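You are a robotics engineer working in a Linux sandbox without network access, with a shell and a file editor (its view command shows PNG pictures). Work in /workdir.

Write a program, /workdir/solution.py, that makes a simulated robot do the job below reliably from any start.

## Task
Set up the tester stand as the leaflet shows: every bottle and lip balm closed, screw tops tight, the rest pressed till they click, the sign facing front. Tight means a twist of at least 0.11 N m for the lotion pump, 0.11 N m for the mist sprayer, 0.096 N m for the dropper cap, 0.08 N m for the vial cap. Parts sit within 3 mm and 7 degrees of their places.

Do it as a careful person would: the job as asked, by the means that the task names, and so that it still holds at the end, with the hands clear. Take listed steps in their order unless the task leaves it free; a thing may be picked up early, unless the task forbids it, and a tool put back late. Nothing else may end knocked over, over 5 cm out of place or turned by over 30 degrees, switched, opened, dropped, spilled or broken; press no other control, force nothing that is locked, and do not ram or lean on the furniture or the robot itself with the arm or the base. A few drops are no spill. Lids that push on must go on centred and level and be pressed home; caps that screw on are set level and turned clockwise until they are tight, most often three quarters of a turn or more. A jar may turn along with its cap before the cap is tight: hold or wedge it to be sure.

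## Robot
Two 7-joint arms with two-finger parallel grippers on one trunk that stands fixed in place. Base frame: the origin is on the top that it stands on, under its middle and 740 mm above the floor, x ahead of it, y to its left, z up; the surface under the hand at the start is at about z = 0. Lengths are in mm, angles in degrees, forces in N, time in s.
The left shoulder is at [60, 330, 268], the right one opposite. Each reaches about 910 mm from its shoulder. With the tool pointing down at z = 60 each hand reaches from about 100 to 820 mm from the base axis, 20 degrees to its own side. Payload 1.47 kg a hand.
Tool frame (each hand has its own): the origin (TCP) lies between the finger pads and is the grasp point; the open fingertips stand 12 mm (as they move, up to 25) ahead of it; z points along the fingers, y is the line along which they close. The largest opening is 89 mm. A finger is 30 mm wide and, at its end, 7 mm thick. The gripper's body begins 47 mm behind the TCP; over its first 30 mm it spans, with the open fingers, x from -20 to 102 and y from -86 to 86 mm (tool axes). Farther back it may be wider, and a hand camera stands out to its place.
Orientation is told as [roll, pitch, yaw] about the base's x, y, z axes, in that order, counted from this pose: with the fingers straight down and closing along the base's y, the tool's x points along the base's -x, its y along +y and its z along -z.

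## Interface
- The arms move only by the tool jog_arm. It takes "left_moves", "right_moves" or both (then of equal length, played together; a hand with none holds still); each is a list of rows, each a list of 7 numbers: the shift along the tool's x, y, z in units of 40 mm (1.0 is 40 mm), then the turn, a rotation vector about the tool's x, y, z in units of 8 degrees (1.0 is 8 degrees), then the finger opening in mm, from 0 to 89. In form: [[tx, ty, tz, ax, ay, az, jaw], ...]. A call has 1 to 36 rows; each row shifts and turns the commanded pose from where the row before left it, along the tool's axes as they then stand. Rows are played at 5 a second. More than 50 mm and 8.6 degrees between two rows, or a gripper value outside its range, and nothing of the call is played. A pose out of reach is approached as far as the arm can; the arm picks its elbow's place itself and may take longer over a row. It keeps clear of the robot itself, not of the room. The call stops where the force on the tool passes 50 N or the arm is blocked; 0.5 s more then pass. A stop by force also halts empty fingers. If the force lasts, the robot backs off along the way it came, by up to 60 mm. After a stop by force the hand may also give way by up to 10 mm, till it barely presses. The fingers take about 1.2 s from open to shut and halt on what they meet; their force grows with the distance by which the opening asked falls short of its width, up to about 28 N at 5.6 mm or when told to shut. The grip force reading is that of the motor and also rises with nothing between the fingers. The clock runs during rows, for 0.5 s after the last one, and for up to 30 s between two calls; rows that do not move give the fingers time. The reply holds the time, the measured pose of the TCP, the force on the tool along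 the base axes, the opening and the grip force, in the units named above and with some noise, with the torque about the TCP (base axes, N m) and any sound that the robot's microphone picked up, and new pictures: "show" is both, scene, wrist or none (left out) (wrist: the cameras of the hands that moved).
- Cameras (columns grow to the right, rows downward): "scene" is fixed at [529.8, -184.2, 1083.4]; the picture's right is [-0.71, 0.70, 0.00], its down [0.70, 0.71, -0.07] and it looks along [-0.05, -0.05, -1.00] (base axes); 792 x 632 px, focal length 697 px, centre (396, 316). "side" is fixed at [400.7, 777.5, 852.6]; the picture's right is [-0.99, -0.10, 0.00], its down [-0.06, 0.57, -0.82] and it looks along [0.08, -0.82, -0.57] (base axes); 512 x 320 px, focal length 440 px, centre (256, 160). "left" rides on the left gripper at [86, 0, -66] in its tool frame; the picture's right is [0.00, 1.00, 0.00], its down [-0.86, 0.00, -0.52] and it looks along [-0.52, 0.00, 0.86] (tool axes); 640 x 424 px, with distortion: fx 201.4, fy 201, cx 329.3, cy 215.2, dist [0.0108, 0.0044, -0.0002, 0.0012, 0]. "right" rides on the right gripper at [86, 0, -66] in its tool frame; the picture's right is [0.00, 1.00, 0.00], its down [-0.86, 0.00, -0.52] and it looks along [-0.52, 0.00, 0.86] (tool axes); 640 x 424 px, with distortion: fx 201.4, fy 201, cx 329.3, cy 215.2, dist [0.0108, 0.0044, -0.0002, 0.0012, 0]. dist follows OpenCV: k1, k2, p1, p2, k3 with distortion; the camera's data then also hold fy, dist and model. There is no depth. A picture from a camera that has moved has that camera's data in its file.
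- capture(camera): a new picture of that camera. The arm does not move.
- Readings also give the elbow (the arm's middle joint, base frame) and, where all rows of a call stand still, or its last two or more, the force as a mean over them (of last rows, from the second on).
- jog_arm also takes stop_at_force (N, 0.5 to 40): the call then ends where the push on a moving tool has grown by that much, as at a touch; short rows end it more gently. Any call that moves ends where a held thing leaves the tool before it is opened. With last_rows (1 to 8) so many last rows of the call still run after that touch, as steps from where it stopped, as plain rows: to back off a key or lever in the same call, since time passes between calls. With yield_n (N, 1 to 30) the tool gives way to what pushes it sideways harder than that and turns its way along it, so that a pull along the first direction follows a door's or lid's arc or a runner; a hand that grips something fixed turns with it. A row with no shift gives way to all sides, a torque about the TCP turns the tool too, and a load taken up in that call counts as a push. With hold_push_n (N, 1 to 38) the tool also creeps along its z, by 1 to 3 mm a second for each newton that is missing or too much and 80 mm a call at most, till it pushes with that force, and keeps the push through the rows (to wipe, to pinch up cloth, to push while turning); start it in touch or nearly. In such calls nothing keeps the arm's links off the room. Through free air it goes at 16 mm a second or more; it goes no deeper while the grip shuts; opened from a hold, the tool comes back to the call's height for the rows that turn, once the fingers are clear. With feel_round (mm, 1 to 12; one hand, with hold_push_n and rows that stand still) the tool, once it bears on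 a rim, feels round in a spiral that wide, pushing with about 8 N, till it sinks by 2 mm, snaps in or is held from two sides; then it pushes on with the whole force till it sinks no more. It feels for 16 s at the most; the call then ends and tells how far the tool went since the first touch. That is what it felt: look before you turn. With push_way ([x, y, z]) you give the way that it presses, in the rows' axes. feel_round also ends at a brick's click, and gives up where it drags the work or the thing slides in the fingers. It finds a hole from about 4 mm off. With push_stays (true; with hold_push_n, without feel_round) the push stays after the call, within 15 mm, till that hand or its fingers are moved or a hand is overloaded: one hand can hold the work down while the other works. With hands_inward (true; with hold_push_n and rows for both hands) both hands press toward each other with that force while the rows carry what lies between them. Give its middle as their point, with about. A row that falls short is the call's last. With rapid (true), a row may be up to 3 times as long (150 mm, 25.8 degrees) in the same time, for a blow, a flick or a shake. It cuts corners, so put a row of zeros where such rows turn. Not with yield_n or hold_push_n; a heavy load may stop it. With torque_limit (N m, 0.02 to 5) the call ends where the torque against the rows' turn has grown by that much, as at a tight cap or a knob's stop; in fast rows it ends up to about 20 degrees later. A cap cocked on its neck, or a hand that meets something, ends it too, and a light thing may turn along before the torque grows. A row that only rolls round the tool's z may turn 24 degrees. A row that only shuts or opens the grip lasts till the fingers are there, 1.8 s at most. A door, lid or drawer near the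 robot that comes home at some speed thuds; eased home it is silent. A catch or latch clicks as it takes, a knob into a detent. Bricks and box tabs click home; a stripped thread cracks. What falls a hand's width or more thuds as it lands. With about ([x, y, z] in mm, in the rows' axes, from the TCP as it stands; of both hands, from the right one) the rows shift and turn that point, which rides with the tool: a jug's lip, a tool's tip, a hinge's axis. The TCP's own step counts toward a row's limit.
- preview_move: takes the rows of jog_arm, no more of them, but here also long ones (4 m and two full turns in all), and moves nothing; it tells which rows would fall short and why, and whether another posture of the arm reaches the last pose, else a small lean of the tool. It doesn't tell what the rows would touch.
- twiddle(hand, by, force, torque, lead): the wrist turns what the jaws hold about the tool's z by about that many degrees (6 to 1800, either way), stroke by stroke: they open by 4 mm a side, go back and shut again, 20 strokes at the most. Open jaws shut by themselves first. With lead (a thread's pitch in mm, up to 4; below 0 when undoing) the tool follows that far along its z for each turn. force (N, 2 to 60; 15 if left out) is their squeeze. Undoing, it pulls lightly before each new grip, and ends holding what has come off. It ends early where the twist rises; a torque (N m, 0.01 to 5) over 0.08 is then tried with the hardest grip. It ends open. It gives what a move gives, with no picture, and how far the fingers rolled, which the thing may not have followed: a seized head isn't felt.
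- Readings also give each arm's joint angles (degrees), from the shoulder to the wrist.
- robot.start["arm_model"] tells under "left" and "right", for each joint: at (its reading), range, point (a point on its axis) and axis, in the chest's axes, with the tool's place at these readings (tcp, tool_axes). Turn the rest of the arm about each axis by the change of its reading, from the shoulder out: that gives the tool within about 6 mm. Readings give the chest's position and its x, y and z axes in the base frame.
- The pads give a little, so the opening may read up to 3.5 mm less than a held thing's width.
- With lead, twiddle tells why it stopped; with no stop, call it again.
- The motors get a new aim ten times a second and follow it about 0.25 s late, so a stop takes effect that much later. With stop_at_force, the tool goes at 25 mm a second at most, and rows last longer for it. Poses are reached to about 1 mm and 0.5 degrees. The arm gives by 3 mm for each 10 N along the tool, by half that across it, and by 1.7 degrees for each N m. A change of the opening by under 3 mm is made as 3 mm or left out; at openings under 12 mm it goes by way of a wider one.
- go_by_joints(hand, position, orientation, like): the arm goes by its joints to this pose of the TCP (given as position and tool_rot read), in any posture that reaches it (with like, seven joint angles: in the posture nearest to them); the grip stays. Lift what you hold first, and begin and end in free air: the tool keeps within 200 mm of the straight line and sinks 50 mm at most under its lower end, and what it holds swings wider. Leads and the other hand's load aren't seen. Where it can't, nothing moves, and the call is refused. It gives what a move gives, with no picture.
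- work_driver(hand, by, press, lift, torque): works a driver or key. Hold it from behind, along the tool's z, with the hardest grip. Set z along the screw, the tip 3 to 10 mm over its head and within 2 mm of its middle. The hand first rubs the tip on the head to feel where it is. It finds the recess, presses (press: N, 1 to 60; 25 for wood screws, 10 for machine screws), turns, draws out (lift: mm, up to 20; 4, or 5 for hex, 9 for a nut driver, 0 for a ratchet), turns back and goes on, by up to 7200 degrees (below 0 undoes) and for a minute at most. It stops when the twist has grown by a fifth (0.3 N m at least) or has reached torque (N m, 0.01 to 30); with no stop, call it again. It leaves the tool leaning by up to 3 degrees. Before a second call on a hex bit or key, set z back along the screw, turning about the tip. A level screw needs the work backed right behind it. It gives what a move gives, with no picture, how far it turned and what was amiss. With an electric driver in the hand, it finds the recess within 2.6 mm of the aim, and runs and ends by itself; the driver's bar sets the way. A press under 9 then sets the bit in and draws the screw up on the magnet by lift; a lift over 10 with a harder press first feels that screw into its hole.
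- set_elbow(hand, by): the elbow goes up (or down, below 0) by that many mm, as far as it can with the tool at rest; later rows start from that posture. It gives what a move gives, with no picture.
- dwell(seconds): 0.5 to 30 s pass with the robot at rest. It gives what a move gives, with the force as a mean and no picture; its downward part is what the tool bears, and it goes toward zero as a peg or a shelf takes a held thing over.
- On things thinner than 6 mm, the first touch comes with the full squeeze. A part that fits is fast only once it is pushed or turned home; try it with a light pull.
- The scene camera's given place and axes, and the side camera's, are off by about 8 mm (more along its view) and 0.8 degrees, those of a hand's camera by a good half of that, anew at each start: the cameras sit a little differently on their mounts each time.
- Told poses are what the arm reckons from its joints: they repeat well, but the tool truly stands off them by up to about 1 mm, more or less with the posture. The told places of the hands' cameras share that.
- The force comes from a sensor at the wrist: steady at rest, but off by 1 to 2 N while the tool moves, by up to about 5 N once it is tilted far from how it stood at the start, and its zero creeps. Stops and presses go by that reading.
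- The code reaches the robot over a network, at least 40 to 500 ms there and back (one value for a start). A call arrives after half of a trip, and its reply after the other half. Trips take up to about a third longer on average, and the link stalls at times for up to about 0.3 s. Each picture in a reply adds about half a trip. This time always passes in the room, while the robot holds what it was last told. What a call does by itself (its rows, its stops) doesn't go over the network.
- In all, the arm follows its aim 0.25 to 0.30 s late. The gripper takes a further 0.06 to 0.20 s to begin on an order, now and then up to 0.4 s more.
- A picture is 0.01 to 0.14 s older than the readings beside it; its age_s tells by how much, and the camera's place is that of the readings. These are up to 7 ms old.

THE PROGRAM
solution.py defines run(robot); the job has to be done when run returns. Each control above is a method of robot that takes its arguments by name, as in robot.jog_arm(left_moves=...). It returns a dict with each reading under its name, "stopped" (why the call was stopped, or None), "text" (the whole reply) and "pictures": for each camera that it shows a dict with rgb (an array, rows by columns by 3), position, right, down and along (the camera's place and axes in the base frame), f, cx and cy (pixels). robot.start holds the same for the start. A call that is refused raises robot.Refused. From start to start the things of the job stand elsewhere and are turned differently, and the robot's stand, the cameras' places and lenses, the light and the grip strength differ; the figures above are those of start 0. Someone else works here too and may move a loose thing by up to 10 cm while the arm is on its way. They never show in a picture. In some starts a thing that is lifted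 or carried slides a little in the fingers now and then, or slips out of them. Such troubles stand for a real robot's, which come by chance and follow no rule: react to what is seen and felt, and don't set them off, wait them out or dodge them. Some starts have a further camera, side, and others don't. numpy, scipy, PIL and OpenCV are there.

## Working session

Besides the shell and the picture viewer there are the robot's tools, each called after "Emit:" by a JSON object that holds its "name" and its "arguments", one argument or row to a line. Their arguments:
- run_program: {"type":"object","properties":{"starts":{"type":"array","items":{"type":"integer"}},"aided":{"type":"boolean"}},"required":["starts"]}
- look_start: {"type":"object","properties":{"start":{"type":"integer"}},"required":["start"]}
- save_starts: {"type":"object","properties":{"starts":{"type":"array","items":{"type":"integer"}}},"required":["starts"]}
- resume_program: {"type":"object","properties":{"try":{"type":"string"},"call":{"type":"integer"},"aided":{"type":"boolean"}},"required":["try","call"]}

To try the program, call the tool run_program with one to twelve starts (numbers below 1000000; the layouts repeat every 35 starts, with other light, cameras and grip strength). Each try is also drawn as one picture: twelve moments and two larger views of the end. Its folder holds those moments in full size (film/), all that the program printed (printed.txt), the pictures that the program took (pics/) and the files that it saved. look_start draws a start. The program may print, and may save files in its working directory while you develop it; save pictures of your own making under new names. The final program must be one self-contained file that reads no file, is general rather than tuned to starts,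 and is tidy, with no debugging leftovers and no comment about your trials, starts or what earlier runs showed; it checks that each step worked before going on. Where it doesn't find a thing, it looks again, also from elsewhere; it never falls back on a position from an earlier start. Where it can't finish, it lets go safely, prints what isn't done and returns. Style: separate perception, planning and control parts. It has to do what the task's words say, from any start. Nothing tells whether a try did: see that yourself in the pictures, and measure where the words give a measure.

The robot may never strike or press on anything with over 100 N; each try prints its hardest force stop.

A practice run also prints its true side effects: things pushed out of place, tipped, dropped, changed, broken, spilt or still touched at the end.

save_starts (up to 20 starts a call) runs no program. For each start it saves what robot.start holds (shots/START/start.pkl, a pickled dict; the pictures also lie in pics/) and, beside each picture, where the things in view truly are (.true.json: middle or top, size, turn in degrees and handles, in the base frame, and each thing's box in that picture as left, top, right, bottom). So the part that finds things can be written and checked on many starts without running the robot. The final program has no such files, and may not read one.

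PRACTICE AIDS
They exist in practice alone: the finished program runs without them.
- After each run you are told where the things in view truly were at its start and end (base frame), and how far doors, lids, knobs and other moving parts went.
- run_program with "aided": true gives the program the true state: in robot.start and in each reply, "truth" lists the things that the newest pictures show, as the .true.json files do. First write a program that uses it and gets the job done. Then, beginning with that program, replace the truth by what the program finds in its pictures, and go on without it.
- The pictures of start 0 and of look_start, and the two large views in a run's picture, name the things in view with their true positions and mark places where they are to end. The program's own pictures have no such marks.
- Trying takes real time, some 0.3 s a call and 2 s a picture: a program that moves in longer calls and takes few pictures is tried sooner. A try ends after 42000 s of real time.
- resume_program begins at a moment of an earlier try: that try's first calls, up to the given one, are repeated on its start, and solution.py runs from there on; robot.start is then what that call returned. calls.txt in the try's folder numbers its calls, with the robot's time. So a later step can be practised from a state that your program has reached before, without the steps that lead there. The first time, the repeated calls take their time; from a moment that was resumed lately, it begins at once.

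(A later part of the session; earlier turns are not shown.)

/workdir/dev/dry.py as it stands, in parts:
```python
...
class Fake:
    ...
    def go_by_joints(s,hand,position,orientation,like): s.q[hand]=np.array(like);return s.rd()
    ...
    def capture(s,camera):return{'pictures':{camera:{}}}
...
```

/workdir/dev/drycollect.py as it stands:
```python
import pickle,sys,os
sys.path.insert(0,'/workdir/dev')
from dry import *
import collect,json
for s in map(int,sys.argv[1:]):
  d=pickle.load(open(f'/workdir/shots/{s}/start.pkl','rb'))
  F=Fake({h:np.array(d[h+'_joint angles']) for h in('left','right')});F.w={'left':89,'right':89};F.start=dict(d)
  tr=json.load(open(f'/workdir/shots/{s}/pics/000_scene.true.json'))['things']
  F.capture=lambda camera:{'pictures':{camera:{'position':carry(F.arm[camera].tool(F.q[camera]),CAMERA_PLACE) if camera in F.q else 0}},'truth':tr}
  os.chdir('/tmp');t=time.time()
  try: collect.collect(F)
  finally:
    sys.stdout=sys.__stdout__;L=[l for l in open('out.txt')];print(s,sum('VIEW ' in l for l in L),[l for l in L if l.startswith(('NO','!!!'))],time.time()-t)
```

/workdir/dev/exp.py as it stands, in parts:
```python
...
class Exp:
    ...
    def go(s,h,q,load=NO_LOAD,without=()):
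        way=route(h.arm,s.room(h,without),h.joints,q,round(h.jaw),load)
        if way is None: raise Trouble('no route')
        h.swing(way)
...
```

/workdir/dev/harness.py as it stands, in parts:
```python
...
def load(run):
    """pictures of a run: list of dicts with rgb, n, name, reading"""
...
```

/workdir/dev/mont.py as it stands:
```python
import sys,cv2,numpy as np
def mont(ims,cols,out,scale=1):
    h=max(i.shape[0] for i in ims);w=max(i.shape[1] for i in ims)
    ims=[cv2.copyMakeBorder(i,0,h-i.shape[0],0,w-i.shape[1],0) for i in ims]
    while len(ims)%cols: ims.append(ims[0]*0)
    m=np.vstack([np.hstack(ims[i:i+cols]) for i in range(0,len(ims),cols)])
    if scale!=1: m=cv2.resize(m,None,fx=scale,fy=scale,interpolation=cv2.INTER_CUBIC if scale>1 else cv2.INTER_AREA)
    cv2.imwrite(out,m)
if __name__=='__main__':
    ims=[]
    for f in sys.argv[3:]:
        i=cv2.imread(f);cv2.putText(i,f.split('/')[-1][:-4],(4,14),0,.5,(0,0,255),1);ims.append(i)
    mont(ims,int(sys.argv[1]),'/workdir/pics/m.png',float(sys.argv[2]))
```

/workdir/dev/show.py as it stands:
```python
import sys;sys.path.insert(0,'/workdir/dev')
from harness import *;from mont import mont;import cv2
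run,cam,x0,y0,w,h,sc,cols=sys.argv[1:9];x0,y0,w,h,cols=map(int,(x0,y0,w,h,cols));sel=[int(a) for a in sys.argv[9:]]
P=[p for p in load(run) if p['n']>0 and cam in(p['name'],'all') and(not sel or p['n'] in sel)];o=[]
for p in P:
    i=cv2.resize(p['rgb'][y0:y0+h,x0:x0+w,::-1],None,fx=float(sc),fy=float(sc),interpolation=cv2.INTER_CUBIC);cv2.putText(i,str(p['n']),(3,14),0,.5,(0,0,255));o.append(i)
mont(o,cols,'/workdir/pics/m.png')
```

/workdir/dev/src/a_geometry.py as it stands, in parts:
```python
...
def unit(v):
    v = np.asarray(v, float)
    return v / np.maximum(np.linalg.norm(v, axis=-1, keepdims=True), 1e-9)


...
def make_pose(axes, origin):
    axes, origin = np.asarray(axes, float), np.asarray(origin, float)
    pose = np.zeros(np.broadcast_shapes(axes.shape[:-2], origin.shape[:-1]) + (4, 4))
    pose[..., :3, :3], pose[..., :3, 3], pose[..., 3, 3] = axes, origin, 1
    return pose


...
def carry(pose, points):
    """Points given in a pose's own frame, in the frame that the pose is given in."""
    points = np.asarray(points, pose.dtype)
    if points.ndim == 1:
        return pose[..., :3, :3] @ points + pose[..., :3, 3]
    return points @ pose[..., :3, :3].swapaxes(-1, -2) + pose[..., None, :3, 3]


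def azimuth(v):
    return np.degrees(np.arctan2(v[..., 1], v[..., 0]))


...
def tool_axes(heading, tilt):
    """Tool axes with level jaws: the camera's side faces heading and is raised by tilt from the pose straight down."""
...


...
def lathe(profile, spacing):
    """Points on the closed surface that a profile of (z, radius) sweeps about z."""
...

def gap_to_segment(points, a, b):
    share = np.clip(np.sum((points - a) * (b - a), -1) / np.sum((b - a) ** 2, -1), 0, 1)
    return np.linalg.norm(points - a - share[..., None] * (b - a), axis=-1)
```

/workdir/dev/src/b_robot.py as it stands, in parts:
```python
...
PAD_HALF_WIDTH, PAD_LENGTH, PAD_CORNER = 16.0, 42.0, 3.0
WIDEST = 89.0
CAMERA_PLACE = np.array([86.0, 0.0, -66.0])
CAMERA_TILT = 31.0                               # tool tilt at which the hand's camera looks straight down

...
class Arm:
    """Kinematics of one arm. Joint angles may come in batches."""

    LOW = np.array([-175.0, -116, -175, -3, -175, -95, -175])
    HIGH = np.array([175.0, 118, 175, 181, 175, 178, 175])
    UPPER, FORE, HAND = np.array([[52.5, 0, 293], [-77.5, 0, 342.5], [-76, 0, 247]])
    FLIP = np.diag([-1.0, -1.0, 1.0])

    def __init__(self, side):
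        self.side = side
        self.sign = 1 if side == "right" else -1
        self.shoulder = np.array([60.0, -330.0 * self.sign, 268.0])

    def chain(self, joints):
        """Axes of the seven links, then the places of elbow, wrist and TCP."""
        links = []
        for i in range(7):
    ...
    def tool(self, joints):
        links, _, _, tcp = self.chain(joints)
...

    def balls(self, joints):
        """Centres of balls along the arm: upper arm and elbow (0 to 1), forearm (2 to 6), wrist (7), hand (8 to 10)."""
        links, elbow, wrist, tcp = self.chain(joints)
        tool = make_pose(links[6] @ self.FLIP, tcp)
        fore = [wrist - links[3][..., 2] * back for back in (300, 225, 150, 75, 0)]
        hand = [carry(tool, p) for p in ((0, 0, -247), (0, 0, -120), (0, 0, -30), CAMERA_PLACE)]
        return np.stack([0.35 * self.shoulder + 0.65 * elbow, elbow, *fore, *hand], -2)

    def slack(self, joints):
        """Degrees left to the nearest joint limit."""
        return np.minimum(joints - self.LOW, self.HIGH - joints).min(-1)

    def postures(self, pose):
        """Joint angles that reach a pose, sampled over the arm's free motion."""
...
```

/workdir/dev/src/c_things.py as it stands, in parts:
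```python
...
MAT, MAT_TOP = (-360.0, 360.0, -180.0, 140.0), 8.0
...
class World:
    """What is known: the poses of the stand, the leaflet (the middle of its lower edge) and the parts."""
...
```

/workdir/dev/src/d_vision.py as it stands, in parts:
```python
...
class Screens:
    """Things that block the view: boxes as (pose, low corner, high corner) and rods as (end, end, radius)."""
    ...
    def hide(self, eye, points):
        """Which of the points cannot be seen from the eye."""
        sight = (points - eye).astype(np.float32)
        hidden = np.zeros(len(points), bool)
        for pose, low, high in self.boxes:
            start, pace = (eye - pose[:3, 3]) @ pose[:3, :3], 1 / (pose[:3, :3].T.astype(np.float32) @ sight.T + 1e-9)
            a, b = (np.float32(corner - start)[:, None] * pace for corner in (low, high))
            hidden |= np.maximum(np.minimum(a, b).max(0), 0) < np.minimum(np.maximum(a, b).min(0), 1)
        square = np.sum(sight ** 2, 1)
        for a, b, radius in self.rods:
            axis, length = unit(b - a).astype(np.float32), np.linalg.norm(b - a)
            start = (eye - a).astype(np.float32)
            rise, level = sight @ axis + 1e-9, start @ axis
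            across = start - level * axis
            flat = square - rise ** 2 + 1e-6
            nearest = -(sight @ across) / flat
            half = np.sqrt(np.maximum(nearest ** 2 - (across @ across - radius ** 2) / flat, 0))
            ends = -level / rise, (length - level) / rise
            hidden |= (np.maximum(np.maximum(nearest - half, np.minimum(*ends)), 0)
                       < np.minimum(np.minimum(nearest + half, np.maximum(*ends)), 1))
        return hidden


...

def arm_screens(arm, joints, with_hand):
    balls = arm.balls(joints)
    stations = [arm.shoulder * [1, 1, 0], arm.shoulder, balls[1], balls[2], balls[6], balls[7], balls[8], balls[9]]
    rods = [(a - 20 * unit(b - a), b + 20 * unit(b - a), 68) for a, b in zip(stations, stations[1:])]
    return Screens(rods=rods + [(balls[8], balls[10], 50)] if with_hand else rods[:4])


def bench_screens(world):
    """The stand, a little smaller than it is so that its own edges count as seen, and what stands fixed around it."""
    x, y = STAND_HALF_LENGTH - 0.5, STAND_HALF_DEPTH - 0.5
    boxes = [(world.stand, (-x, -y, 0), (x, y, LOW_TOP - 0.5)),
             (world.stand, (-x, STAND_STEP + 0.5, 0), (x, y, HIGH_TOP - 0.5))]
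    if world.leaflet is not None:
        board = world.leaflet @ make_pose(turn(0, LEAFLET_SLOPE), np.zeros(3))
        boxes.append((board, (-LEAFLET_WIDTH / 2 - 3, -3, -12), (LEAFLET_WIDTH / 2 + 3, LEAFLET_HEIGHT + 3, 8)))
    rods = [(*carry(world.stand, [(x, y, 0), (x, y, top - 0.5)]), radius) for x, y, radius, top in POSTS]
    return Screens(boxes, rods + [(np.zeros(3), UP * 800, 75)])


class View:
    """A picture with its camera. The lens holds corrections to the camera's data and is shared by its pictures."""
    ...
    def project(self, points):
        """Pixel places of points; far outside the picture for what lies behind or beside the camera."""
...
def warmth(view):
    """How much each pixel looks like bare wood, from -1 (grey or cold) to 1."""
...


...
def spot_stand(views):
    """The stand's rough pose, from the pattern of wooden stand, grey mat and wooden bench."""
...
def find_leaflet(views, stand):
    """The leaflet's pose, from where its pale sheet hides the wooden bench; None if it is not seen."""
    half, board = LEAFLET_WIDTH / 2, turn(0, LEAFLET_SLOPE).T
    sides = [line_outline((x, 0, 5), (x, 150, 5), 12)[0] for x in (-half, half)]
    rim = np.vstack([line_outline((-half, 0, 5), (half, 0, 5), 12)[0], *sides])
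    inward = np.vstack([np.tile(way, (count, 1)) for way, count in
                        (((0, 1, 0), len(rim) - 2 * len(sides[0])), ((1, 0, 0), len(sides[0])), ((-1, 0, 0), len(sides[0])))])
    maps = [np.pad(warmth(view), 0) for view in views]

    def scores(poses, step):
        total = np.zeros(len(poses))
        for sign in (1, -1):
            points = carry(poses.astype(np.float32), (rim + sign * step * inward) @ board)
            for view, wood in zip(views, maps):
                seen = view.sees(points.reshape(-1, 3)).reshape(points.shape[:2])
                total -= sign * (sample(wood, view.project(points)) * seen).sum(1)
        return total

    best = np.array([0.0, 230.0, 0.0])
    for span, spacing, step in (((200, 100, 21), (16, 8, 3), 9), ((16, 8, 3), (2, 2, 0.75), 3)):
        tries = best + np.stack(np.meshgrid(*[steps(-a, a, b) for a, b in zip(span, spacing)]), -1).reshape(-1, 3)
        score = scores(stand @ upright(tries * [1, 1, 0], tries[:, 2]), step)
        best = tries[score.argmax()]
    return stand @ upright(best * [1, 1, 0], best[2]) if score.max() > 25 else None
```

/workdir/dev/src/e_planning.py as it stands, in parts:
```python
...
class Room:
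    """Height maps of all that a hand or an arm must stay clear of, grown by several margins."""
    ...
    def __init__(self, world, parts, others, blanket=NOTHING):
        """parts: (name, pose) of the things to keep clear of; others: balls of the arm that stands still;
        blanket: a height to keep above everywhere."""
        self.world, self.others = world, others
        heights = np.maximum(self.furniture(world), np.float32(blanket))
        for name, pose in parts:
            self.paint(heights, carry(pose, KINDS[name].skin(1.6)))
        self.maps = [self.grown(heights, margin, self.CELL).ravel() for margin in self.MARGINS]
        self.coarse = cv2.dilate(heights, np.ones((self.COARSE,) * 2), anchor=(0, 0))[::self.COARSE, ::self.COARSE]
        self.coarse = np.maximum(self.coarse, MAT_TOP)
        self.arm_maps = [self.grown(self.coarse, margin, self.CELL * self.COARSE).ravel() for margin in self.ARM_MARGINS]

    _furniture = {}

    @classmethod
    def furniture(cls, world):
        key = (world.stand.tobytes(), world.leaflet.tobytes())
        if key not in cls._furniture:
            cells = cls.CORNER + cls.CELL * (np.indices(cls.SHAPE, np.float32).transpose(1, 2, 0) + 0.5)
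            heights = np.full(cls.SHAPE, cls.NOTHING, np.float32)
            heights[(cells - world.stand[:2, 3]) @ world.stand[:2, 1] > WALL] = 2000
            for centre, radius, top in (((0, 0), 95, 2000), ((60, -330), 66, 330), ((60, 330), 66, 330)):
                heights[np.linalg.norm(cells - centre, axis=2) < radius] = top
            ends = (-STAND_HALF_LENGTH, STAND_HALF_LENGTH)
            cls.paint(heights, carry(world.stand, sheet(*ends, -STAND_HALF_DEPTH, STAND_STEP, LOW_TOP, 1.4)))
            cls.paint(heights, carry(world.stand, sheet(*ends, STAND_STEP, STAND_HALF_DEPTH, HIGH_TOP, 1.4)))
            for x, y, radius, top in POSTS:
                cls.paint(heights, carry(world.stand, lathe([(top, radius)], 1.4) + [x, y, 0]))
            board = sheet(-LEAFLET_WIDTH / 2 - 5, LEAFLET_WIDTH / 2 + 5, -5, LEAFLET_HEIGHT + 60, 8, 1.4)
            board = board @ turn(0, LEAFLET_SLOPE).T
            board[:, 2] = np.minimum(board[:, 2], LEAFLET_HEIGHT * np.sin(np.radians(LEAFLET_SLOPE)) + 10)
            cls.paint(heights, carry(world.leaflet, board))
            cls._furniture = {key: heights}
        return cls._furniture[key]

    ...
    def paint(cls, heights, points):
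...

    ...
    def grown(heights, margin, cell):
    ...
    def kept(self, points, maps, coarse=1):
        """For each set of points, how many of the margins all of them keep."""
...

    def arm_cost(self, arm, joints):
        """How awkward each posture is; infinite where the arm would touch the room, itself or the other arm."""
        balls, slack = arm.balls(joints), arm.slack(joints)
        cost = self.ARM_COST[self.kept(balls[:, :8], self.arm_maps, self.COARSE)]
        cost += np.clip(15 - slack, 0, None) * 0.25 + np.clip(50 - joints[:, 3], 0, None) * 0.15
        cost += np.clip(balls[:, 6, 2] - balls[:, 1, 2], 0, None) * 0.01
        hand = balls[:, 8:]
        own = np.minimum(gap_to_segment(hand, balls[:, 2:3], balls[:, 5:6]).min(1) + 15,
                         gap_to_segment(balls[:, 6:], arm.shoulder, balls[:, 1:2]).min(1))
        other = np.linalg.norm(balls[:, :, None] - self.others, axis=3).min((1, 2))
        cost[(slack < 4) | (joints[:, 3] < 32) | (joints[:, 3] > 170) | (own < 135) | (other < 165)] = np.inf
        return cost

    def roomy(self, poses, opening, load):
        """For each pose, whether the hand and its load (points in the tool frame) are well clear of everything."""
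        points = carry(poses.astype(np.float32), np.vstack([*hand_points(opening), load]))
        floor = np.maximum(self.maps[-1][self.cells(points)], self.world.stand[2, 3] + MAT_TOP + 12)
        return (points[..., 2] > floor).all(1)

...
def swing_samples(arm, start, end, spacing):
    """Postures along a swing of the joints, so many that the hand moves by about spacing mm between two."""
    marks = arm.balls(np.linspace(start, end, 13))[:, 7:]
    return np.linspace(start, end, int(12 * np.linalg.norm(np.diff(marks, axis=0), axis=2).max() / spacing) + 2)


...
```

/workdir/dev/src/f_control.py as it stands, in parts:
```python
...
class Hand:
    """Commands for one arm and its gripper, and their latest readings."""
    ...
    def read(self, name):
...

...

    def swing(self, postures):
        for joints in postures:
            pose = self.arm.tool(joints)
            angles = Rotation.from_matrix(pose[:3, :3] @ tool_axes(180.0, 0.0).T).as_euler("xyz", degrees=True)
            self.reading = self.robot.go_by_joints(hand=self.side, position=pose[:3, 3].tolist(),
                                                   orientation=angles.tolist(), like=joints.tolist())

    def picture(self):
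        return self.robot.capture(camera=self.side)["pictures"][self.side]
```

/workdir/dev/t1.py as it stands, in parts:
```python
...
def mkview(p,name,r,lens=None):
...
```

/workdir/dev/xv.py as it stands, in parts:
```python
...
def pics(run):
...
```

Emit:
{"name": "run_program", "arguments": {
  "starts": [0]
}}

```text
start 0: the program crashed; ended at 2 s after 2 calls; force stops 0; side effects: none; picture: runs/021_start0/film.png
truly, at the start (base frame, mm): lotion bottle middle [591.0, -527.0, 53.0], turned 135.0 degrees; mist bottle middle [640.0, -576.0, 48.0], turned 135.0 degrees; serum bottle middle [683.0, -618.0, 40.0], turned 135.0 degrees; scent vial middle [615.0, -215.0, 40.0], turned 170.0 degrees; lip balm tube middle [682.0, -350.0, 38.0], turned 8.0 degrees; lip balm tube middle [753.0, -531.0, 38.0], turned -63.0 degrees; lip balm tube middle [737.0, -584.0, 38.0], turned -96.0 degrees; lip balm tube middle [627.0, -259.0, 38.0], turned -117.0 degrees; header sign middle [432.0, -417.0, 63.0], turned 135.0 degrees; lotion pump middle [358.0, -106.0, 22.0], turned -116.0 degrees; wide clear cover middle [436.0, -153.0, 22.0], turned 108.0 degrees; mist sprayer middle [274.0, -218.0, 60.0], turned 135.0 degrees; slim clear cover middle [156.0, -156.0, 11.0], turned -116.0 degrees; dropper cap middle [350.0, -261.0, 20.0], turned -123.0 degrees; roller insert middle [279.0, -16.0, 8.0], turned -61.0 degrees; vial cap middle [339.0, -51.0, 19.0], turned 75.0 degrees
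truly, at the end (base frame, mm): lotion bottle middle [591.0, -527.0, 53.0], turned 135.0 degrees; mist bottle middle [640.0, -576.0, 48.0], turned 135.0 degrees; serum bottle middle [683.0, -618.0, 40.0], turned 135.0 degrees; scent vial middle [615.0, -215.0, 40.0], turned 170.0 degrees; lip balm tube middle [682.0, -350.0, 38.0], turned 8.0 degrees; lip balm tube middle [753.0, -531.0, 38.0], turned -63.0 degrees; lip balm tube middle [737.0, -584.0, 38.0], turned -96.0 degrees; lip balm tube middle [627.0, -259.0, 38.0], turned -117.0 degrees; header sign middle [432.0, -417.0, 63.0], turned 135.0 degrees; lotion pump middle [358.0, -106.0, 22.0], turned -116.0 degrees; wide clear cover middle [436.0, -153.0, 22.0], turned 108.0 degrees; mist sprayer middle [274.0, -218.0, 60.0], turned 135.0 degrees; slim clear cover middle [156.0, -156.0, 11.0], turned -116.0 degrees; dropper cap middle [350.0, -261.0, 20.0], turned -123.0 degrees; roller insert middle [279.0, -16.0, 8.0], turned -61.0 degrees; vial cap middle [339.0, -51.0, 19.0], turned 75.0 degrees
Traceback (most recent call last):
  File "solution.py", line 5, in run
    x.goto(L,make_pose(tool_axes(-90,115),[420,260,330]))
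    ~~~~~~^^^^^^^^^^^^^^^^^^^^^^^^^^^^^^^^^^^^^^^^^^^^^^^
  File "/workdir/dev/exp.py", line 33, in goto
    s.go(h,Q[c.argmin()],load,without)
    ~~~~^^^^^^^^^^^^^^^^^^^^^^^^^^^^^^
  File "/workdir/dev/exp.py", line 29, in go
    h.swing(way)
    ~~~~~~~^^^^^
  File "/workdir/dev/src/f_control.py", line 67, in swing
    self.reading = self.robot.go_by_joints(hand=self.side, position=pose[:3, 3].tolist(),
                   ~~~~~~~~~~~~~~~~~~~~~~~^^^^^^^^^^^^^^^^^^^^^^^^^^^^^^^^^^^^^^^^^^^^^^^
  File "/workdir/dev/harness.py", line 19, in call
    try: r=fn(**kw)
           ~~^^^^^^
Refused: it found no way there; nothing moved
```

```bash
cd /workdir/dev; cat ../runs/021_start0/out.txt | cut -c1-600; python - <<'E'
import sys;sys.path.insert(0,'/workdir/dev')
from harness import *
from b_robot import *
d=pickle.load(open('/workdir/shots/0/start.pkl','rb'))
for j in d['arm_model']['left']['joints'] if 'joints' in d['arm_model']['left'] else d['arm_model']['left'].items(): print(j)
print(d['text'][:1500] if 'text' in d else d.keys())
E
```

```text
#1 2s L go_by_j dq4 q[28,6,-16,117,41,109,-137]  p[315.9,101.9,270.6] r[14,63,46] F[-1.0,0.1,0.1] M[-0.010,-0.080,0.080] w88.9 g0 
#2 go_by_joints REFUSED it found no way there; nothing moved {'hand': 'left', 'position': [419.9999999999999, 260.0000000000001, 329.9999999999999], 'orientation': [179.99999999999994, 65.0, -90.00000000000006], 'like': [-1.9041867780480857, 16.6543117671402, -29.00342306813917, 134.41465556196204, 80.83232985905994, 133.2137635386281, -148.0]}
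('at', [51.06, -4.41, 4.08, 99.13, 0.44, 85.31, -124.89])
('range', [[-175.0, 175.0], [-116.0, 118.0], [-175.0, 175.0], [-3.0, 181.0], [-175.0, 175.0], [-95.0, 178.0], [-175.0, 175.0]])
('point', [[60.0, 330.0, 0.0], [60.0, 330.0, 0.0], [45.8, 347.5, 292.2], [75.7, 304.6, 296.2], [274.4, 19.2, 345.2], [274.4, 19.2, 345.2], [317.6, -43.2, 248.2]])
('axis', [[0.0, 0.0, -1.0], [0.7778, 0.6285, 0.0], [0.0483, -0.0598, -0.997], [0.8204, 0.5718, 0.0055], [-0.5702, 0.8173, 0.0824], [0.82, 0.5723, -0.0021], [0.0021, 0.0007, 1.0]])
('slides', [False, False, False, False, False, False, False])
('tcp', [317.3, -43.3, 98.4])
('tool_axes', [[-1.0, -0.0003, 0.0021], [-0.0003, 1.0, -0.0007], [-0.0021, -0.0007, -1.0]])
t: 0.0
left_position: [317.2, -43.3, 366.2]
left_tool_rot: [0.0, 0.1, 0.0]
left_contact_force: [0.0, 0.0, 0.0]
left_moment: [0.0, 0.0, 0.0]
left_grip_width: 88.9
left_grip_force: 0.1
left_joint angles: [51.1, -4.4, 4.1, 99.1, 0.4, 85.3, -124.9]
left_elbow: [76.1, 305.2, 564.0]
right_position: [435.4, -470.0, 294.1]
right_tool_rot: [0.0, 0.0, 0.1]
right_contact_force: [0.0, 0.0, 0.0]
right_moment: [0.0, 0.0, 0.0]
right_grip_width: 88.9
right_grip_force: 0.0
right_joint angles: [-72.5, -22.3, 44.2, 121.2, 15.8, 75.7, 145.5]
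right_elbow: [72.0, -246.2, 553.0]
chest position: [-0.0, 0.0, 268.0]
chest axes: [[1.0, 0.0004, 0.0], [-0.0004, 1.0, 0.0], [0.0, 0.0, 1.0]]
```

```bash
cd /workdir/dev; cat > ../solution.py <<'E'
import sys; sys.path.insert(0,'/workdir/dev')
from exp import *
def run(robot):
    x=Exp(robot);R,L=x.R,x.L
    x.go(L,np.array([-25,10,0,85,90,90,-175+5.]));print(L.pose)
    for q in ([10,45,0,50,0,85,0],[10,45,0,50,0,10,90],[10,30,0,75,0,40,-90]):
        x.go(R,np.array(q,float));print(R.joints,R.arm.balls(R.joints)[[1,6,9]]);x.robot.capture(camera='scene');L.picture();x.robot.capture(camera='side')
E
python dry.py 020_start0 0
```

```text
[[ -0.9  -0.2   0.4 641.3]
 [ -0.4  -0.1  -0.9 328.5]
 [  0.3  -1.   -0.  588.2]
 [  0.    0.    0.    1. ]]
[10. 45.  0. 50.  0. 85.  0.] [[ 300.6 -287.6  438.1]
 [ 643.3 -227.2  485.4]
 [ 718.1 -214.   268.4]]
[10. 45.  0. 50.  0. 10. 90.] [[ 300.6 -287.6  438.1]
 [ 643.3 -227.2  485.4]
 [ 869.1 -187.3  502.7]]
[ 10.  30.   0.  75.   0.  40. -90.] [[ 249.  -296.7  495.5]
 [ 594.6 -235.7  481.7]
 [ 778.5 -203.3  347.5]]
```

```bash
cd /workdir/dev; sed -i 's/-175+5\./-10./' ../solution.py; python dry.py 020_start0 0 | head -4
```

```text
[[  0.9  -0.1   0.4 641.3]
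 [  0.4  -0.   -0.9 328.5]
 [  0.1   1.    0.  588.2]
 [  0.    0.    0.    1. ]]
```

Emit:
{"name": "run_program", "arguments": {
  "starts": [0]
}}

```text
start 0: the program ran to its end; ended at 15 s after 13 calls; force stops 0; side effects: none; picture: runs/022_start0/film.png
truly, at the start (base frame, mm): lotion bottle middle [591.0, -527.0, 53.0], turned 135.0 degrees; mist bottle middle [640.0, -576.0, 48.0], turned 135.0 degrees; serum bottle middle [683.0, -618.0, 40.0], turned 135.0 degrees; scent vial middle [615.0, -215.0, 40.0], turned 170.0 degrees; lip balm tube middle [682.0, -350.0, 38.0], turned 8.0 degrees; lip balm tube middle [753.0, -531.0, 38.0], turned -63.0 degrees; lip balm tube middle [737.0, -584.0, 38.0], turned -96.0 degrees; lip balm tube middle [627.0, -259.0, 38.0], turned -117.0 degrees; header sign middle [432.0, -417.0, 63.0], turned 135.0 degrees; lotion pump middle [358.0, -106.0, 22.0], turned -116.0 degrees; wide clear cover middle [436.0, -153.0, 22.0], turned 108.0 degrees; mist sprayer middle [274.0, -218.0, 60.0], turned 135.0 degrees; slim clear cover middle [156.0, -156.0, 11.0], turned -116.0 degrees; dropper cap middle [350.0, -261.0, 20.0], turned -123.0 degrees; roller insert middle [279.0, -16.0, 8.0], turned -61.0 degrees; vial cap middle [339.0, -51.0, 19.0], turned 75.0 degrees
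truly, at the end (base frame, mm): lotion bottle middle [591.0, -527.0, 53.0], turned 135.0 degrees; mist bottle middle [640.0, -576.0, 48.0], turned 135.0 degrees; serum bottle middle [683.0, -618.0, 40.0], turned 135.0 degrees; scent vial middle [615.0, -215.0, 40.0], turned 170.0 degrees; lip balm tube middle [682.0, -350.0, 38.0], turned 8.0 degrees; lip balm tube middle [753.0, -531.0, 38.0], turned -63.0 degrees; lip balm tube middle [737.0, -584.0, 38.0], turned -96.0 degrees; lip balm tube middle [627.0, -259.0, 38.0], turned -117.0 degrees; header sign middle [432.0, -417.0, 63.0], turned 135.0 degrees; lotion pump middle [358.0, -106.0, 22.0], turned -116.0 degrees; wide clear cover middle [436.0, -153.0, 22.0], turned 108.0 degrees; mist sprayer middle [274.0, -218.0, 60.0], turned 135.0 degrees; slim clear cover middle [156.0, -156.0, 11.0], turned -116.0 degrees; dropper cap middle [350.0, -261.0, 20.0], turned -123.0 degrees; roller insert middle [279.0, -16.0, 8.0], turned -61.0 degrees; vial cap middle [339.0, -51.0, 19.0], turned 75.0 degrees
```

```bash
cd /workdir/dev; cat > armfit.py <<'E'
from harness import *
from d_vision import *
from mont import mont
A=Arm('right');P=[p for p in load('022_start0') if p['n']>0];o=[]
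for p in P[:6]:
    if p['name']=='side':continue
    v=View(p);q=np.array(p['reading']['right_joint angles']);links,el,wr,tcp=A.chain(q);sc=1 if p['name']=='scene' else 2
    im=cv2.resize(p['rgb'][:,:,::-1],None,fx=sc,fy=sc,interpolation=cv2.INTER_CUBIC);px=lambda x:tuple(int(a) for a in (v.project(np.array(x,float))+.5)*sc)
    sk=[A.shoulder,A.shoulder+links[2][:,2]*293,el,wr-links[3][:,2]*342.5,wr,tcp-links[5][:,2]*247,tcp]
    for a,b in zip(sk,sk[1:]): cv2.line(im,px(a),px(b),(0,0,255),1)
    for c,m in((A.shoulder,links[1]),(A.shoulder+links[2][:,2]*150,links[1]),(el,links[3]),(wr-links[3][:,2]*250,links[3]),(wr-links[3][:,2]*120,links[3]),(wr,links[5])):
        for k in(-100,-50,0,50,100): cv2.circle(im,px(c+m[:,1]*k),2,(255,0,0) if k>0 else (0,160,0),-1)
        if p['name']!='scene': cv2.circle(im,px(c),int(50*201*sc/np.linalg.norm(c-v.eye)),(0,200,200),1)
    o.append(im[:480,330:] if sc==1 else im[250:730,330:1000])
mont(o,2,'/workdir/pics/m.png')
E
python armfit.py
```

```text
(no output)
```

View /workdir/pics/m.png

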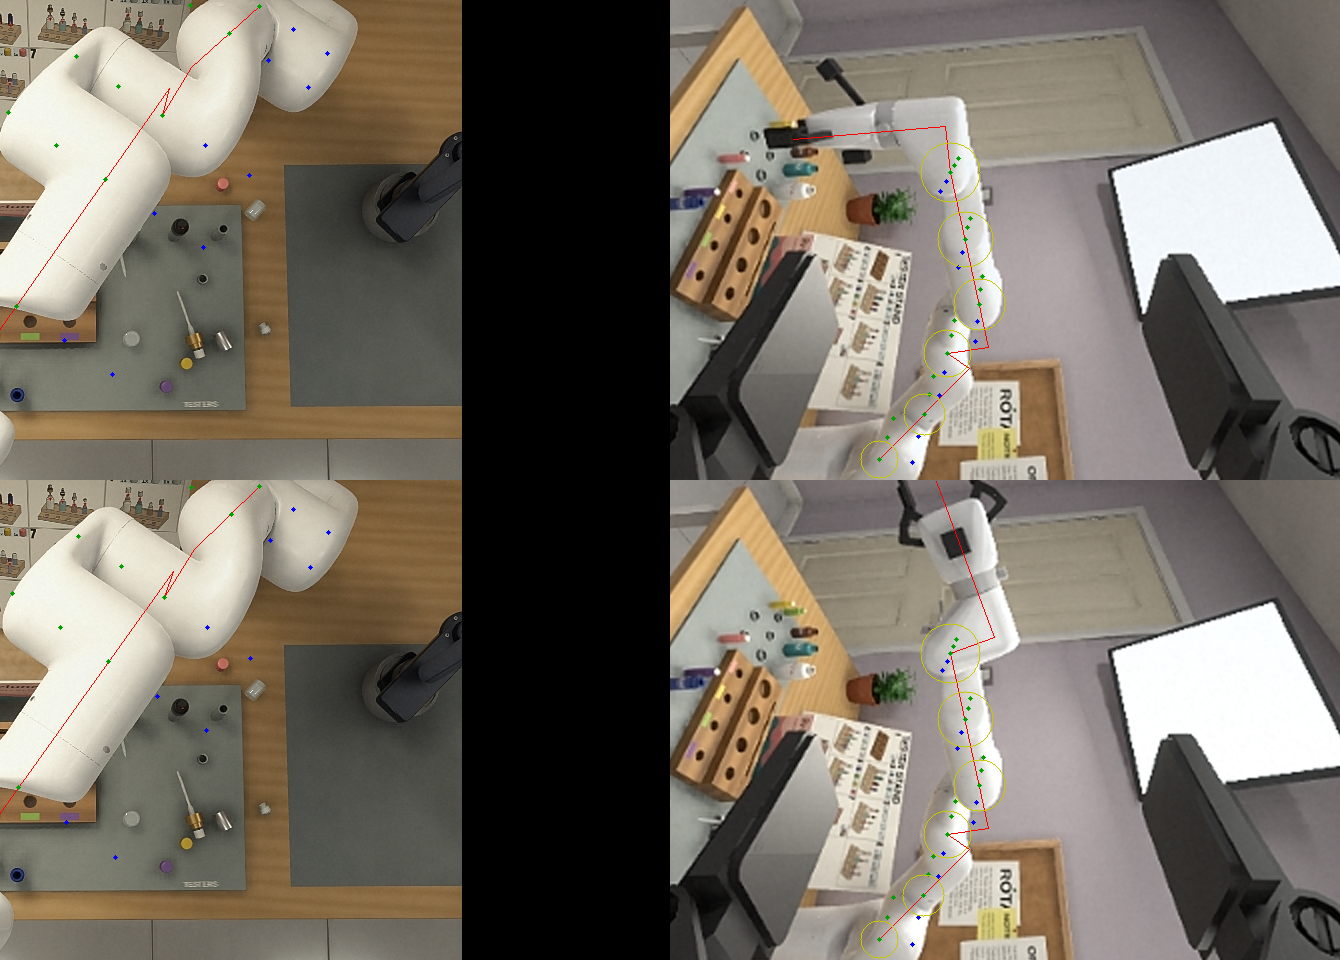

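```bash
cd /workdir/dev; sed -i 's/for p in P\[:6\]:/for p in P:/; s/if p\[.name.\]==.side.:continue/if p["name"]!="scene":continue/; s/im\[:480,330:\]/im[100:,:480]/; s/mont(o,2/mont(o,3/' armfit.py; python armfit.py
```

```text
(no output)
```

View /workdir/pics/m.png

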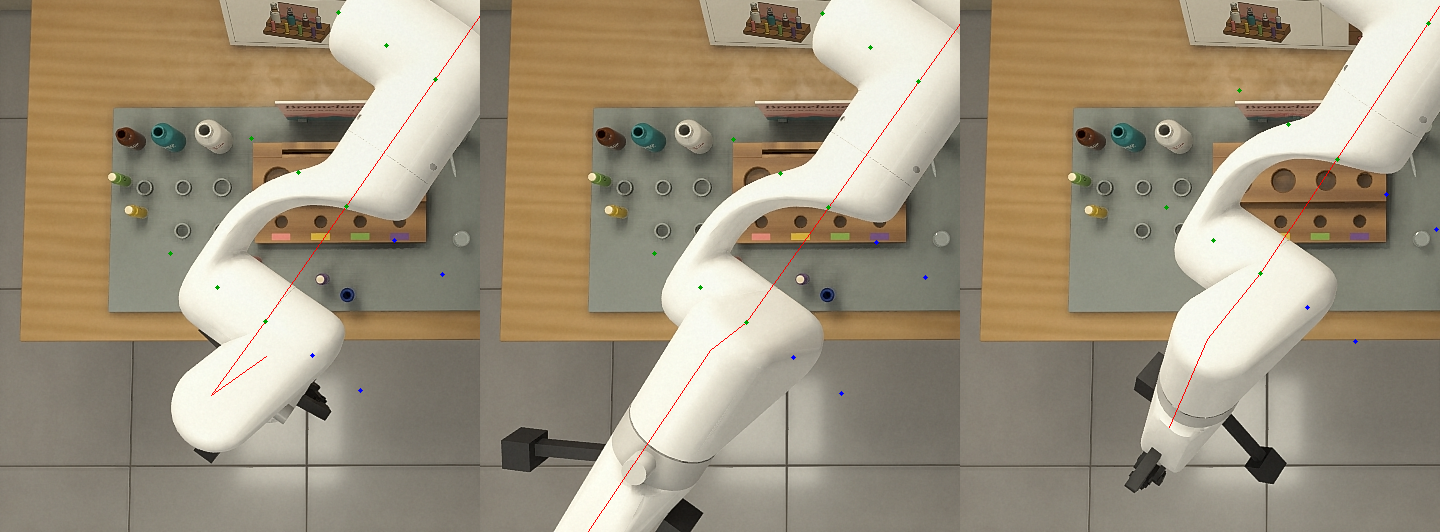

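```bash
cd /workdir/dev; python - <<'E'
p='src/b_robot.py';s=open(p).read()
a=s.index('    def balls(self, joints):');b=s.index('    def slack(')
s=s[:a]+'''    def balls(self, joints):
        """Centres of a string of balls, each about 46 mm in radius, that fill the arm from shoulder to fingers."""
        links, elbow, wrist, tcp = self.chain(joints)
        return np.concatenate([carry(make_pose(axes, origin), centres) for axes, origin, centres in (
            (links[1], self.shoulder, [(0, 0, 0), (0, 80, 0), (0, 80, 70), (0, 75, 135), (0, 0, 150), (0, 0, 225)]),
            (links[3], elbow, [(0, 25, 0), (0, -30, 0), (0, -85, 0), (-40, -80, 48), (-77, -70, 95), (-77, 0, 95),
                               (-77, 0, 155), (-77, 0, 210)]),
            (links[4], wrist, [(0, -45, -95), (0, -45, -45), (0, -40, 0), (0, 25, 0)]),
            (links[6] @ self.FLIP, tcp, [(0, 0, -250), (0, 0, -190), (0, 0, -130), (75, 0, -80), (0, 0, -70),
                                         (0, 0, -20)]))], -2)

'''+s[b:]
s=s.replace('''    FLIP = np.diag([-1.0, -1.0, 1.0])
''','''    FLIP = np.diag([-1.0, -1.0, 1.0])
    ELBOW_BALL, WRIST_BALL, HAND_BALL = 6, 16, 20                  # where these begin in the string of balls
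''')
open(p,'w').write(s)
p='src/d_vision.py';s=open(p).read()
a=s.index('def arm_screens(');b=s.index('def bench_screens')
s=s[:a]+'''def arm_screens(arm, joints, with_hand):
    balls = np.vstack([arm.shoulder * [1, 1, 0], arm.balls(joints)[:None if with_hand else arm.WRIST_BALL]])
    return Screens(rods=[(a - 40 * unit(b - a), b + 40 * unit(b - a), 62) for a, b in zip(balls, balls[1:])])


'''+s[b:]
s=s.replace("maps = [np.pad(warmth(view), 0) for view in views]","maps = [warmth(view) for view in views]")
open(p,'w').write(s)
E
cat > /tmp/t.py <<'E'
import sys;sys.path.insert(0,'/workdir/dev')
from harness import *
from f_control import *
import glob
R,L=Arm('right'),Arm('left')
def own(A,q):
    B=A.balls(np.array(q,float));D=np.linalg.norm(B[:,None]-B[None],axis=2)
    return [int(x) for x in (D[20:,:6].min(),D[20:,6:12].min(),D[20:,12:14].min(),D[20:,14:16].min(),D[16:20,:6].min(),np.linalg.norm(B[14:,:2]-A.shoulder[:2],axis=1).min())]
print('refused L-R',min(np.linalg.norm(L.balls(x)[:,None]-R.balls(np.array([-69.8,-22.7,40.0,125.4,15.0,73.0,143.4]))[None],axis=2).min() for x in np.linspace([31.3,42.3,33.8,74.4,-12.6,99.2,-159.9],[55.3,54.8,35.2,53.,-16.3,107.8,-156.],10)))
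print('refused own',own(L,[-1.9,16.7,-29,134.4,80.8,133.2,-148]))
O=[];LR=[]
for d in glob.glob('/workdir/runs/0[012]*'):
    if not os.path.exists(d+'/pics.pkl'):continue
    fh=open(d+'/pics.pkl','rb')
    while 1:
        try:e=pickle.load(fh)
        except EOFError:break
        if e[0]=='pic':
            r=e[4];a,b=np.array(r['right_joint angles']),np.array(r['left_joint angles']);O.append(own(R,a)+list(a));O.append(own(L,b)+list(b));LR.append(int(np.linalg.norm(L.balls(b)[:,None]-R.balls(a)[None],axis=2).min()))
O=np.array(O);print(sorted(LR)[:10])
for k in range(6): print(k,O[O[:,k].argmin()])
E
python /tmp/t.py
```

```text
refused L-R 109.10197744476434
refused own [320, 157, 138, 130, 303, 346]
[115, 115, 119, 130, 133, 137, 142, 145, 146, 151]
0 [ 144.   327.   249.   181.   117.   159.   -59.    65.2  109.7  167.1  -62.4   74.  -148. ]
1 [ 279.   163.   127.   142.   390.   378.    -9.7   73.    70.4   89.7  -54.   134.1 -161.1]
2 [ 284.   173.   118.   120.   395.   391.  -113.3  -77.4  106.3   84.1   56.2  138.1  159.7]
3 [ 284.   173.   118.   120.   395.   391.  -113.3  -77.4  106.3   84.1   56.2  138.1  159.7]
4 [ 144.   327.   249.   181.   117.   159.   -59.    65.2  109.7  167.1  -62.4   74.  -148. ]
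5 [199.  333.  241.  177.  294.   70.  -53.8 -50.9  19.3 145.3  14.8  84.1 137.1]
```

```bash
cd /workdir/dev; python - <<'E'
p='src/e_planning.py';s=open(p).read()
s=s.replace('''        self.maps = [self.grown(heights, margin, self.CELL).ravel() for margin in self.MARGINS]
        self.coarse = cv2.dilate(heights, np.ones((self.COARSE,) * 2), anchor=(0, 0))[::self.COARSE, ::self.COARSE]
        self.coarse = np.maximum(self.coarse, MAT_TOP)
        self.arm_maps = [self.grown(self.coarse, margin, self.CELL * self.COARSE).ravel() for margin in self.ARM_MARGINS]
''','''        coarse = cv2.dilate(heights, np.ones((self.COARSE,) * 2), anchor=(0, 0))[::self.COARSE, ::self.COARSE]
        coarse = np.maximum(coarse, MAT_TOP)
        self.arm_maps = [self.grown(coarse, margin, self.CELL * self.COARSE).ravel() for margin in self.ARM_MARGINS]
        for side in (-1, 1):
            self.paint(heights, lathe([(330, 66)], 1.6) + SHOULDER * [1, side, 0])
        self.maps = [self.grown(heights, margin, self.CELL).ravel() for margin in self.MARGINS]
''')
s=s.replace('''            for centre, radius, top in (((0, 0), 95, 2000), ((60, -330), 66, 330), ((60, 330), 66, 330)):
                heights[np.linalg.norm(cells - centre, axis=2) < radius] = top
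''','''            heights[np.linalg.norm(cells, axis=2) < TRUNK_RADIUS] = 2000
''')
a=s.index('    def arm_cost(');b=s.index('    def roomy(')
s=s[:a]+'''    def arm_cost(self, arm, joints):
        """How awkward each posture is; infinite where the arm would touch the room, itself or the other arm."""
        balls, slack = arm.balls(joints).astype(np.float32), arm.slack(joints)
        elbow, wrist, hand = arm.ELBOW_BALL, arm.WRIST_BALL, arm.HAND_BALL
        cost = self.ARM_COST[self.kept(balls[:, 1:hand], self.arm_maps, self.COARSE)]
        cost += 0.25 * beyond(slack, 15, np.inf) + 0.15 * beyond(joints[:, 3], 50, 150)
        cost += 0.05 * beyond(joints[:, 4], -90, 90) + 0.08 * beyond(joints[:, 5], 5, 110)
        cost += 0.01 * beyond(balls[:, wrist, 2] - balls[:, elbow, 2], -np.inf, 0)
        cost += 0.02 * beyond(balls[:, elbow, 2], 420, np.inf)
        own = np.minimum(nearest(balls[:, hand:], balls[:, :wrist]), nearest(balls[:, wrist:], balls[:, :elbow]))
        folded = (joints[:, 3] < 32) | (joints[:, 3] > 165) | (joints[:, 5] > 128) | (own < 132)
        cost[(slack < 4) | folded | (nearest(balls, self.others[None]) < 145)] = np.inf
        for posture in arm.refused:
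            cost[np.abs(joints - posture).max(1) < 8] = np.inf
        return cost

'''+s[b:]
s=s.replace("marks = arm.balls(np.linspace(start, end, 13))[:, 7:]","marks = arm.balls(np.linspace(start, end, 13))[:, arm.WRIST_BALL:]")
open(p,'w').write(s)
p='src/a_geometry.py';s=open(p).read()
s=s.replace('''def gap_to_segment(''','''def beyond(values, low, high):
    """How far values lie outside a range."""
    return np.maximum(np.maximum(low - values, values - high), 0)


def nearest(a, b):
    """The least distance between two sets of points, for batches of such sets."""
    squares = np.sum(a ** 2, -1)[..., None] + np.sum(b ** 2, -1)[..., None, :] - 2 * a @ b.swapaxes(-1, -2)
    return np.sqrt(np.maximum(squares.min((-1, -2)), 0))


def gap_to_segment(''')
open(p,'w').write(s)
p='src/b_robot.py';s=open(p).read()
s=s.replace("WIDEST = 89.0\n","WIDEST = 89.0\nSHOULDER, TRUNK_RADIUS = np.array([60.0, 330.0, 268.0]), 95.0\n")
s=s.replace("        self.shoulder = np.array([60.0, -330.0 * self.sign, 268.0])\n","        self.shoulder = SHOULDER * [1, -self.sign, 1]\n        self.refused = []                        # postures that the robot would not go to\n")
open(p,'w').write(s)
p='src/d_vision.py';s=open(p).read()
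s=s.replace("nearest = -(sight","closest = -(sight").replace("nearest ** 2","closest ** 2").replace("nearest - half","closest - half").replace("nearest + half","closest + half")
open(p,'w').write(s)
p='src/f_control.py';s=open(p).read()
a=s.index('    def swing(');b=s.index('    def picture')
s=s[:a]+'''    def swing(self, postures):
        """Swings the joints through the postures. Returns False, and notes it, where the robot refuses one."""
        for joints in postures:
            pose = self.arm.tool(joints)
            angles = Rotation.from_matrix(pose[:3, :3] @ tool_axes(180.0, 0.0).T).as_euler("xyz", degrees=True)
            try:
                self.reading = self.robot.go_by_joints(hand=self.side, position=pose[:3, 3].tolist(),
                                                       orientation=angles.tolist(), like=joints.tolist())
            except self.robot.Refused:
                self.arm.refused.append(joints)
                return False
        return True

'''+s[b:]
open(p,'w').write(s)
E
python drycollect.py 0 1 12 20 30; python show.py 020_start0 all 0 0 640 424 0.75 3 2 4 6 9 11 13 15 17 18 19
```

```text
0 22 [] 3.9770054817199707
1 24 [] 3.513934850692749
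12 3 ['NO ROUTE\n', 'NO ROUTE\n', 'NO ROUTE\n', 'NO ROUTE\n', 'NO ROUTE\n'] 4.4537193775177Traceback (most recent call last):
  File "/workdir/dev/drycollect.py", line 11, in <module>
    try: collect.collect(F)
         ~~~~~~~~~~~~~~~^^^
  File "/workdir/dev/collect.py", line 30, in collect
    park(R,make_pose(tool_axes(180,0),S(-40,130,300)));robot.capture(camera='scene');note()
    ~~~~^^^^^^^^^^^^^^^^^^^^^^^^^^^^^^^^^^^^^^^^^^^^^^
  File "/workdir/dev/collect.py", line 25, in park
    rm=room(h);Q=h.arm.postures(pose);c=rm.arm_cost(h.arm,Q)+travel_cost(Q,h.joints);h.swing(route(h.arm,rm,h.joints,Q[c.argmin()],89))
                                                                                     ~~~~~~~^^^^^^^^^^^^^^^^^^^^^^^^^^^^^^^^^^^^^^^^^^^
  File "/workdir/dev/src/f_control.py", line 65, in swing
    for joints in postures:
                  ^^^^^^^^
TypeError: 'NoneType' object is not iterable
```

View /workdir/pics/m.png

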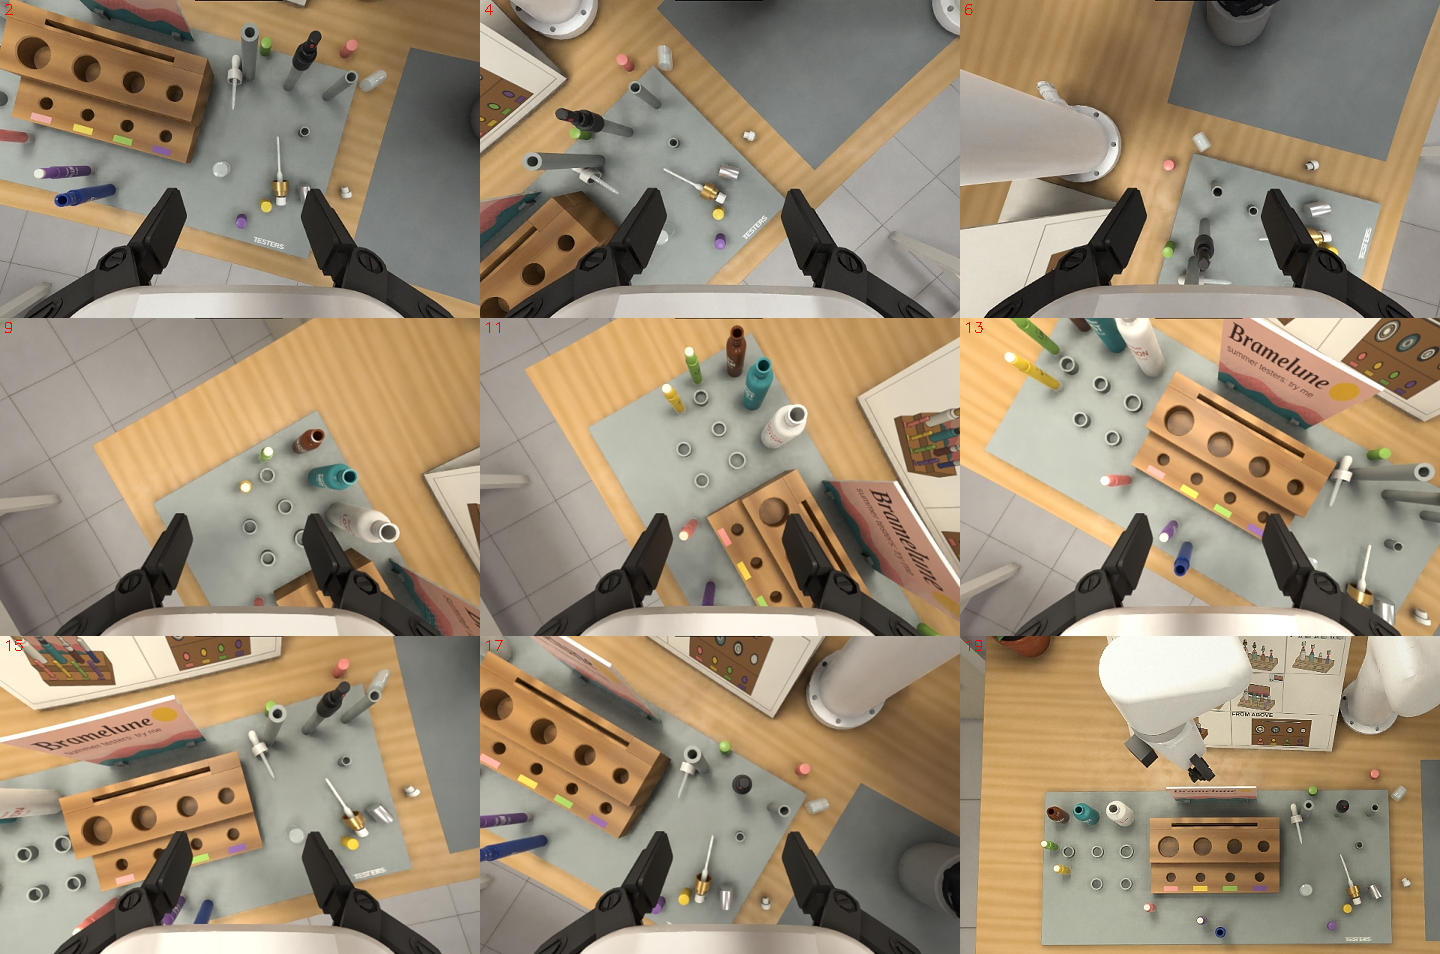

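```bash
cd /workdir/dev; cat > /tmp/t.py <<'E'
import sys;sys.path.insert(0,'/workdir/dev')
from harness import *
from f_control import *
from t1 import mkview
A=Arm('right')
for s in range(35):
    d=pickle.load(open(f'/workdir/shots/{s}/start.pkl','rb'))
    V=[mkview(p,c,d) for c,p in d['pictures'].items()];st=spot_stand(V);w=World(st,find_leaflet(V,st));I=np.linalg.inv(st)
    q=np.array(d['right_joint angles']);rm=Room(w,[],Arm('left').balls(np.array(d['left_joint angles'])),120)
    B=A.balls(q);k=rm.kept(B[1:20,None].astype(np.float32),rm.arm_maps,4)
    if k.min()<1 or s==0: print(s,q,(I@w.leaflet)[:2,3],azimuth((I@w.leaflet)[:3,0]).round(),''.join(map(str,k)),carry(I,B[1+k.argmin()]))
E
python /tmp/t.py
```

```text
0 [-72.5 -22.3  44.2 121.2  15.8  75.7 145.5] [ 32. 228.] -2.0 2333333333333333333 [283.4 244.8 268. ]
2 [-53.8 -50.9  19.3 145.3  14.8  84.1 137.1] [  4. 234.] 8.0 3333202333333333333 [523.6 247.6 484.8]
12 [-53.8 -47.1  28.7 130.6  20.8  92.6 147.5] [ 22. 178.] -1.0 2333302333333333333 [517.1 237.6 492.4]
28 [-57.9 -55.9  21.9 142.2  18.   91.5 135.4] [-46. 234.] -3.0 3333201333233333333 [517.3 236.  464.9]
```

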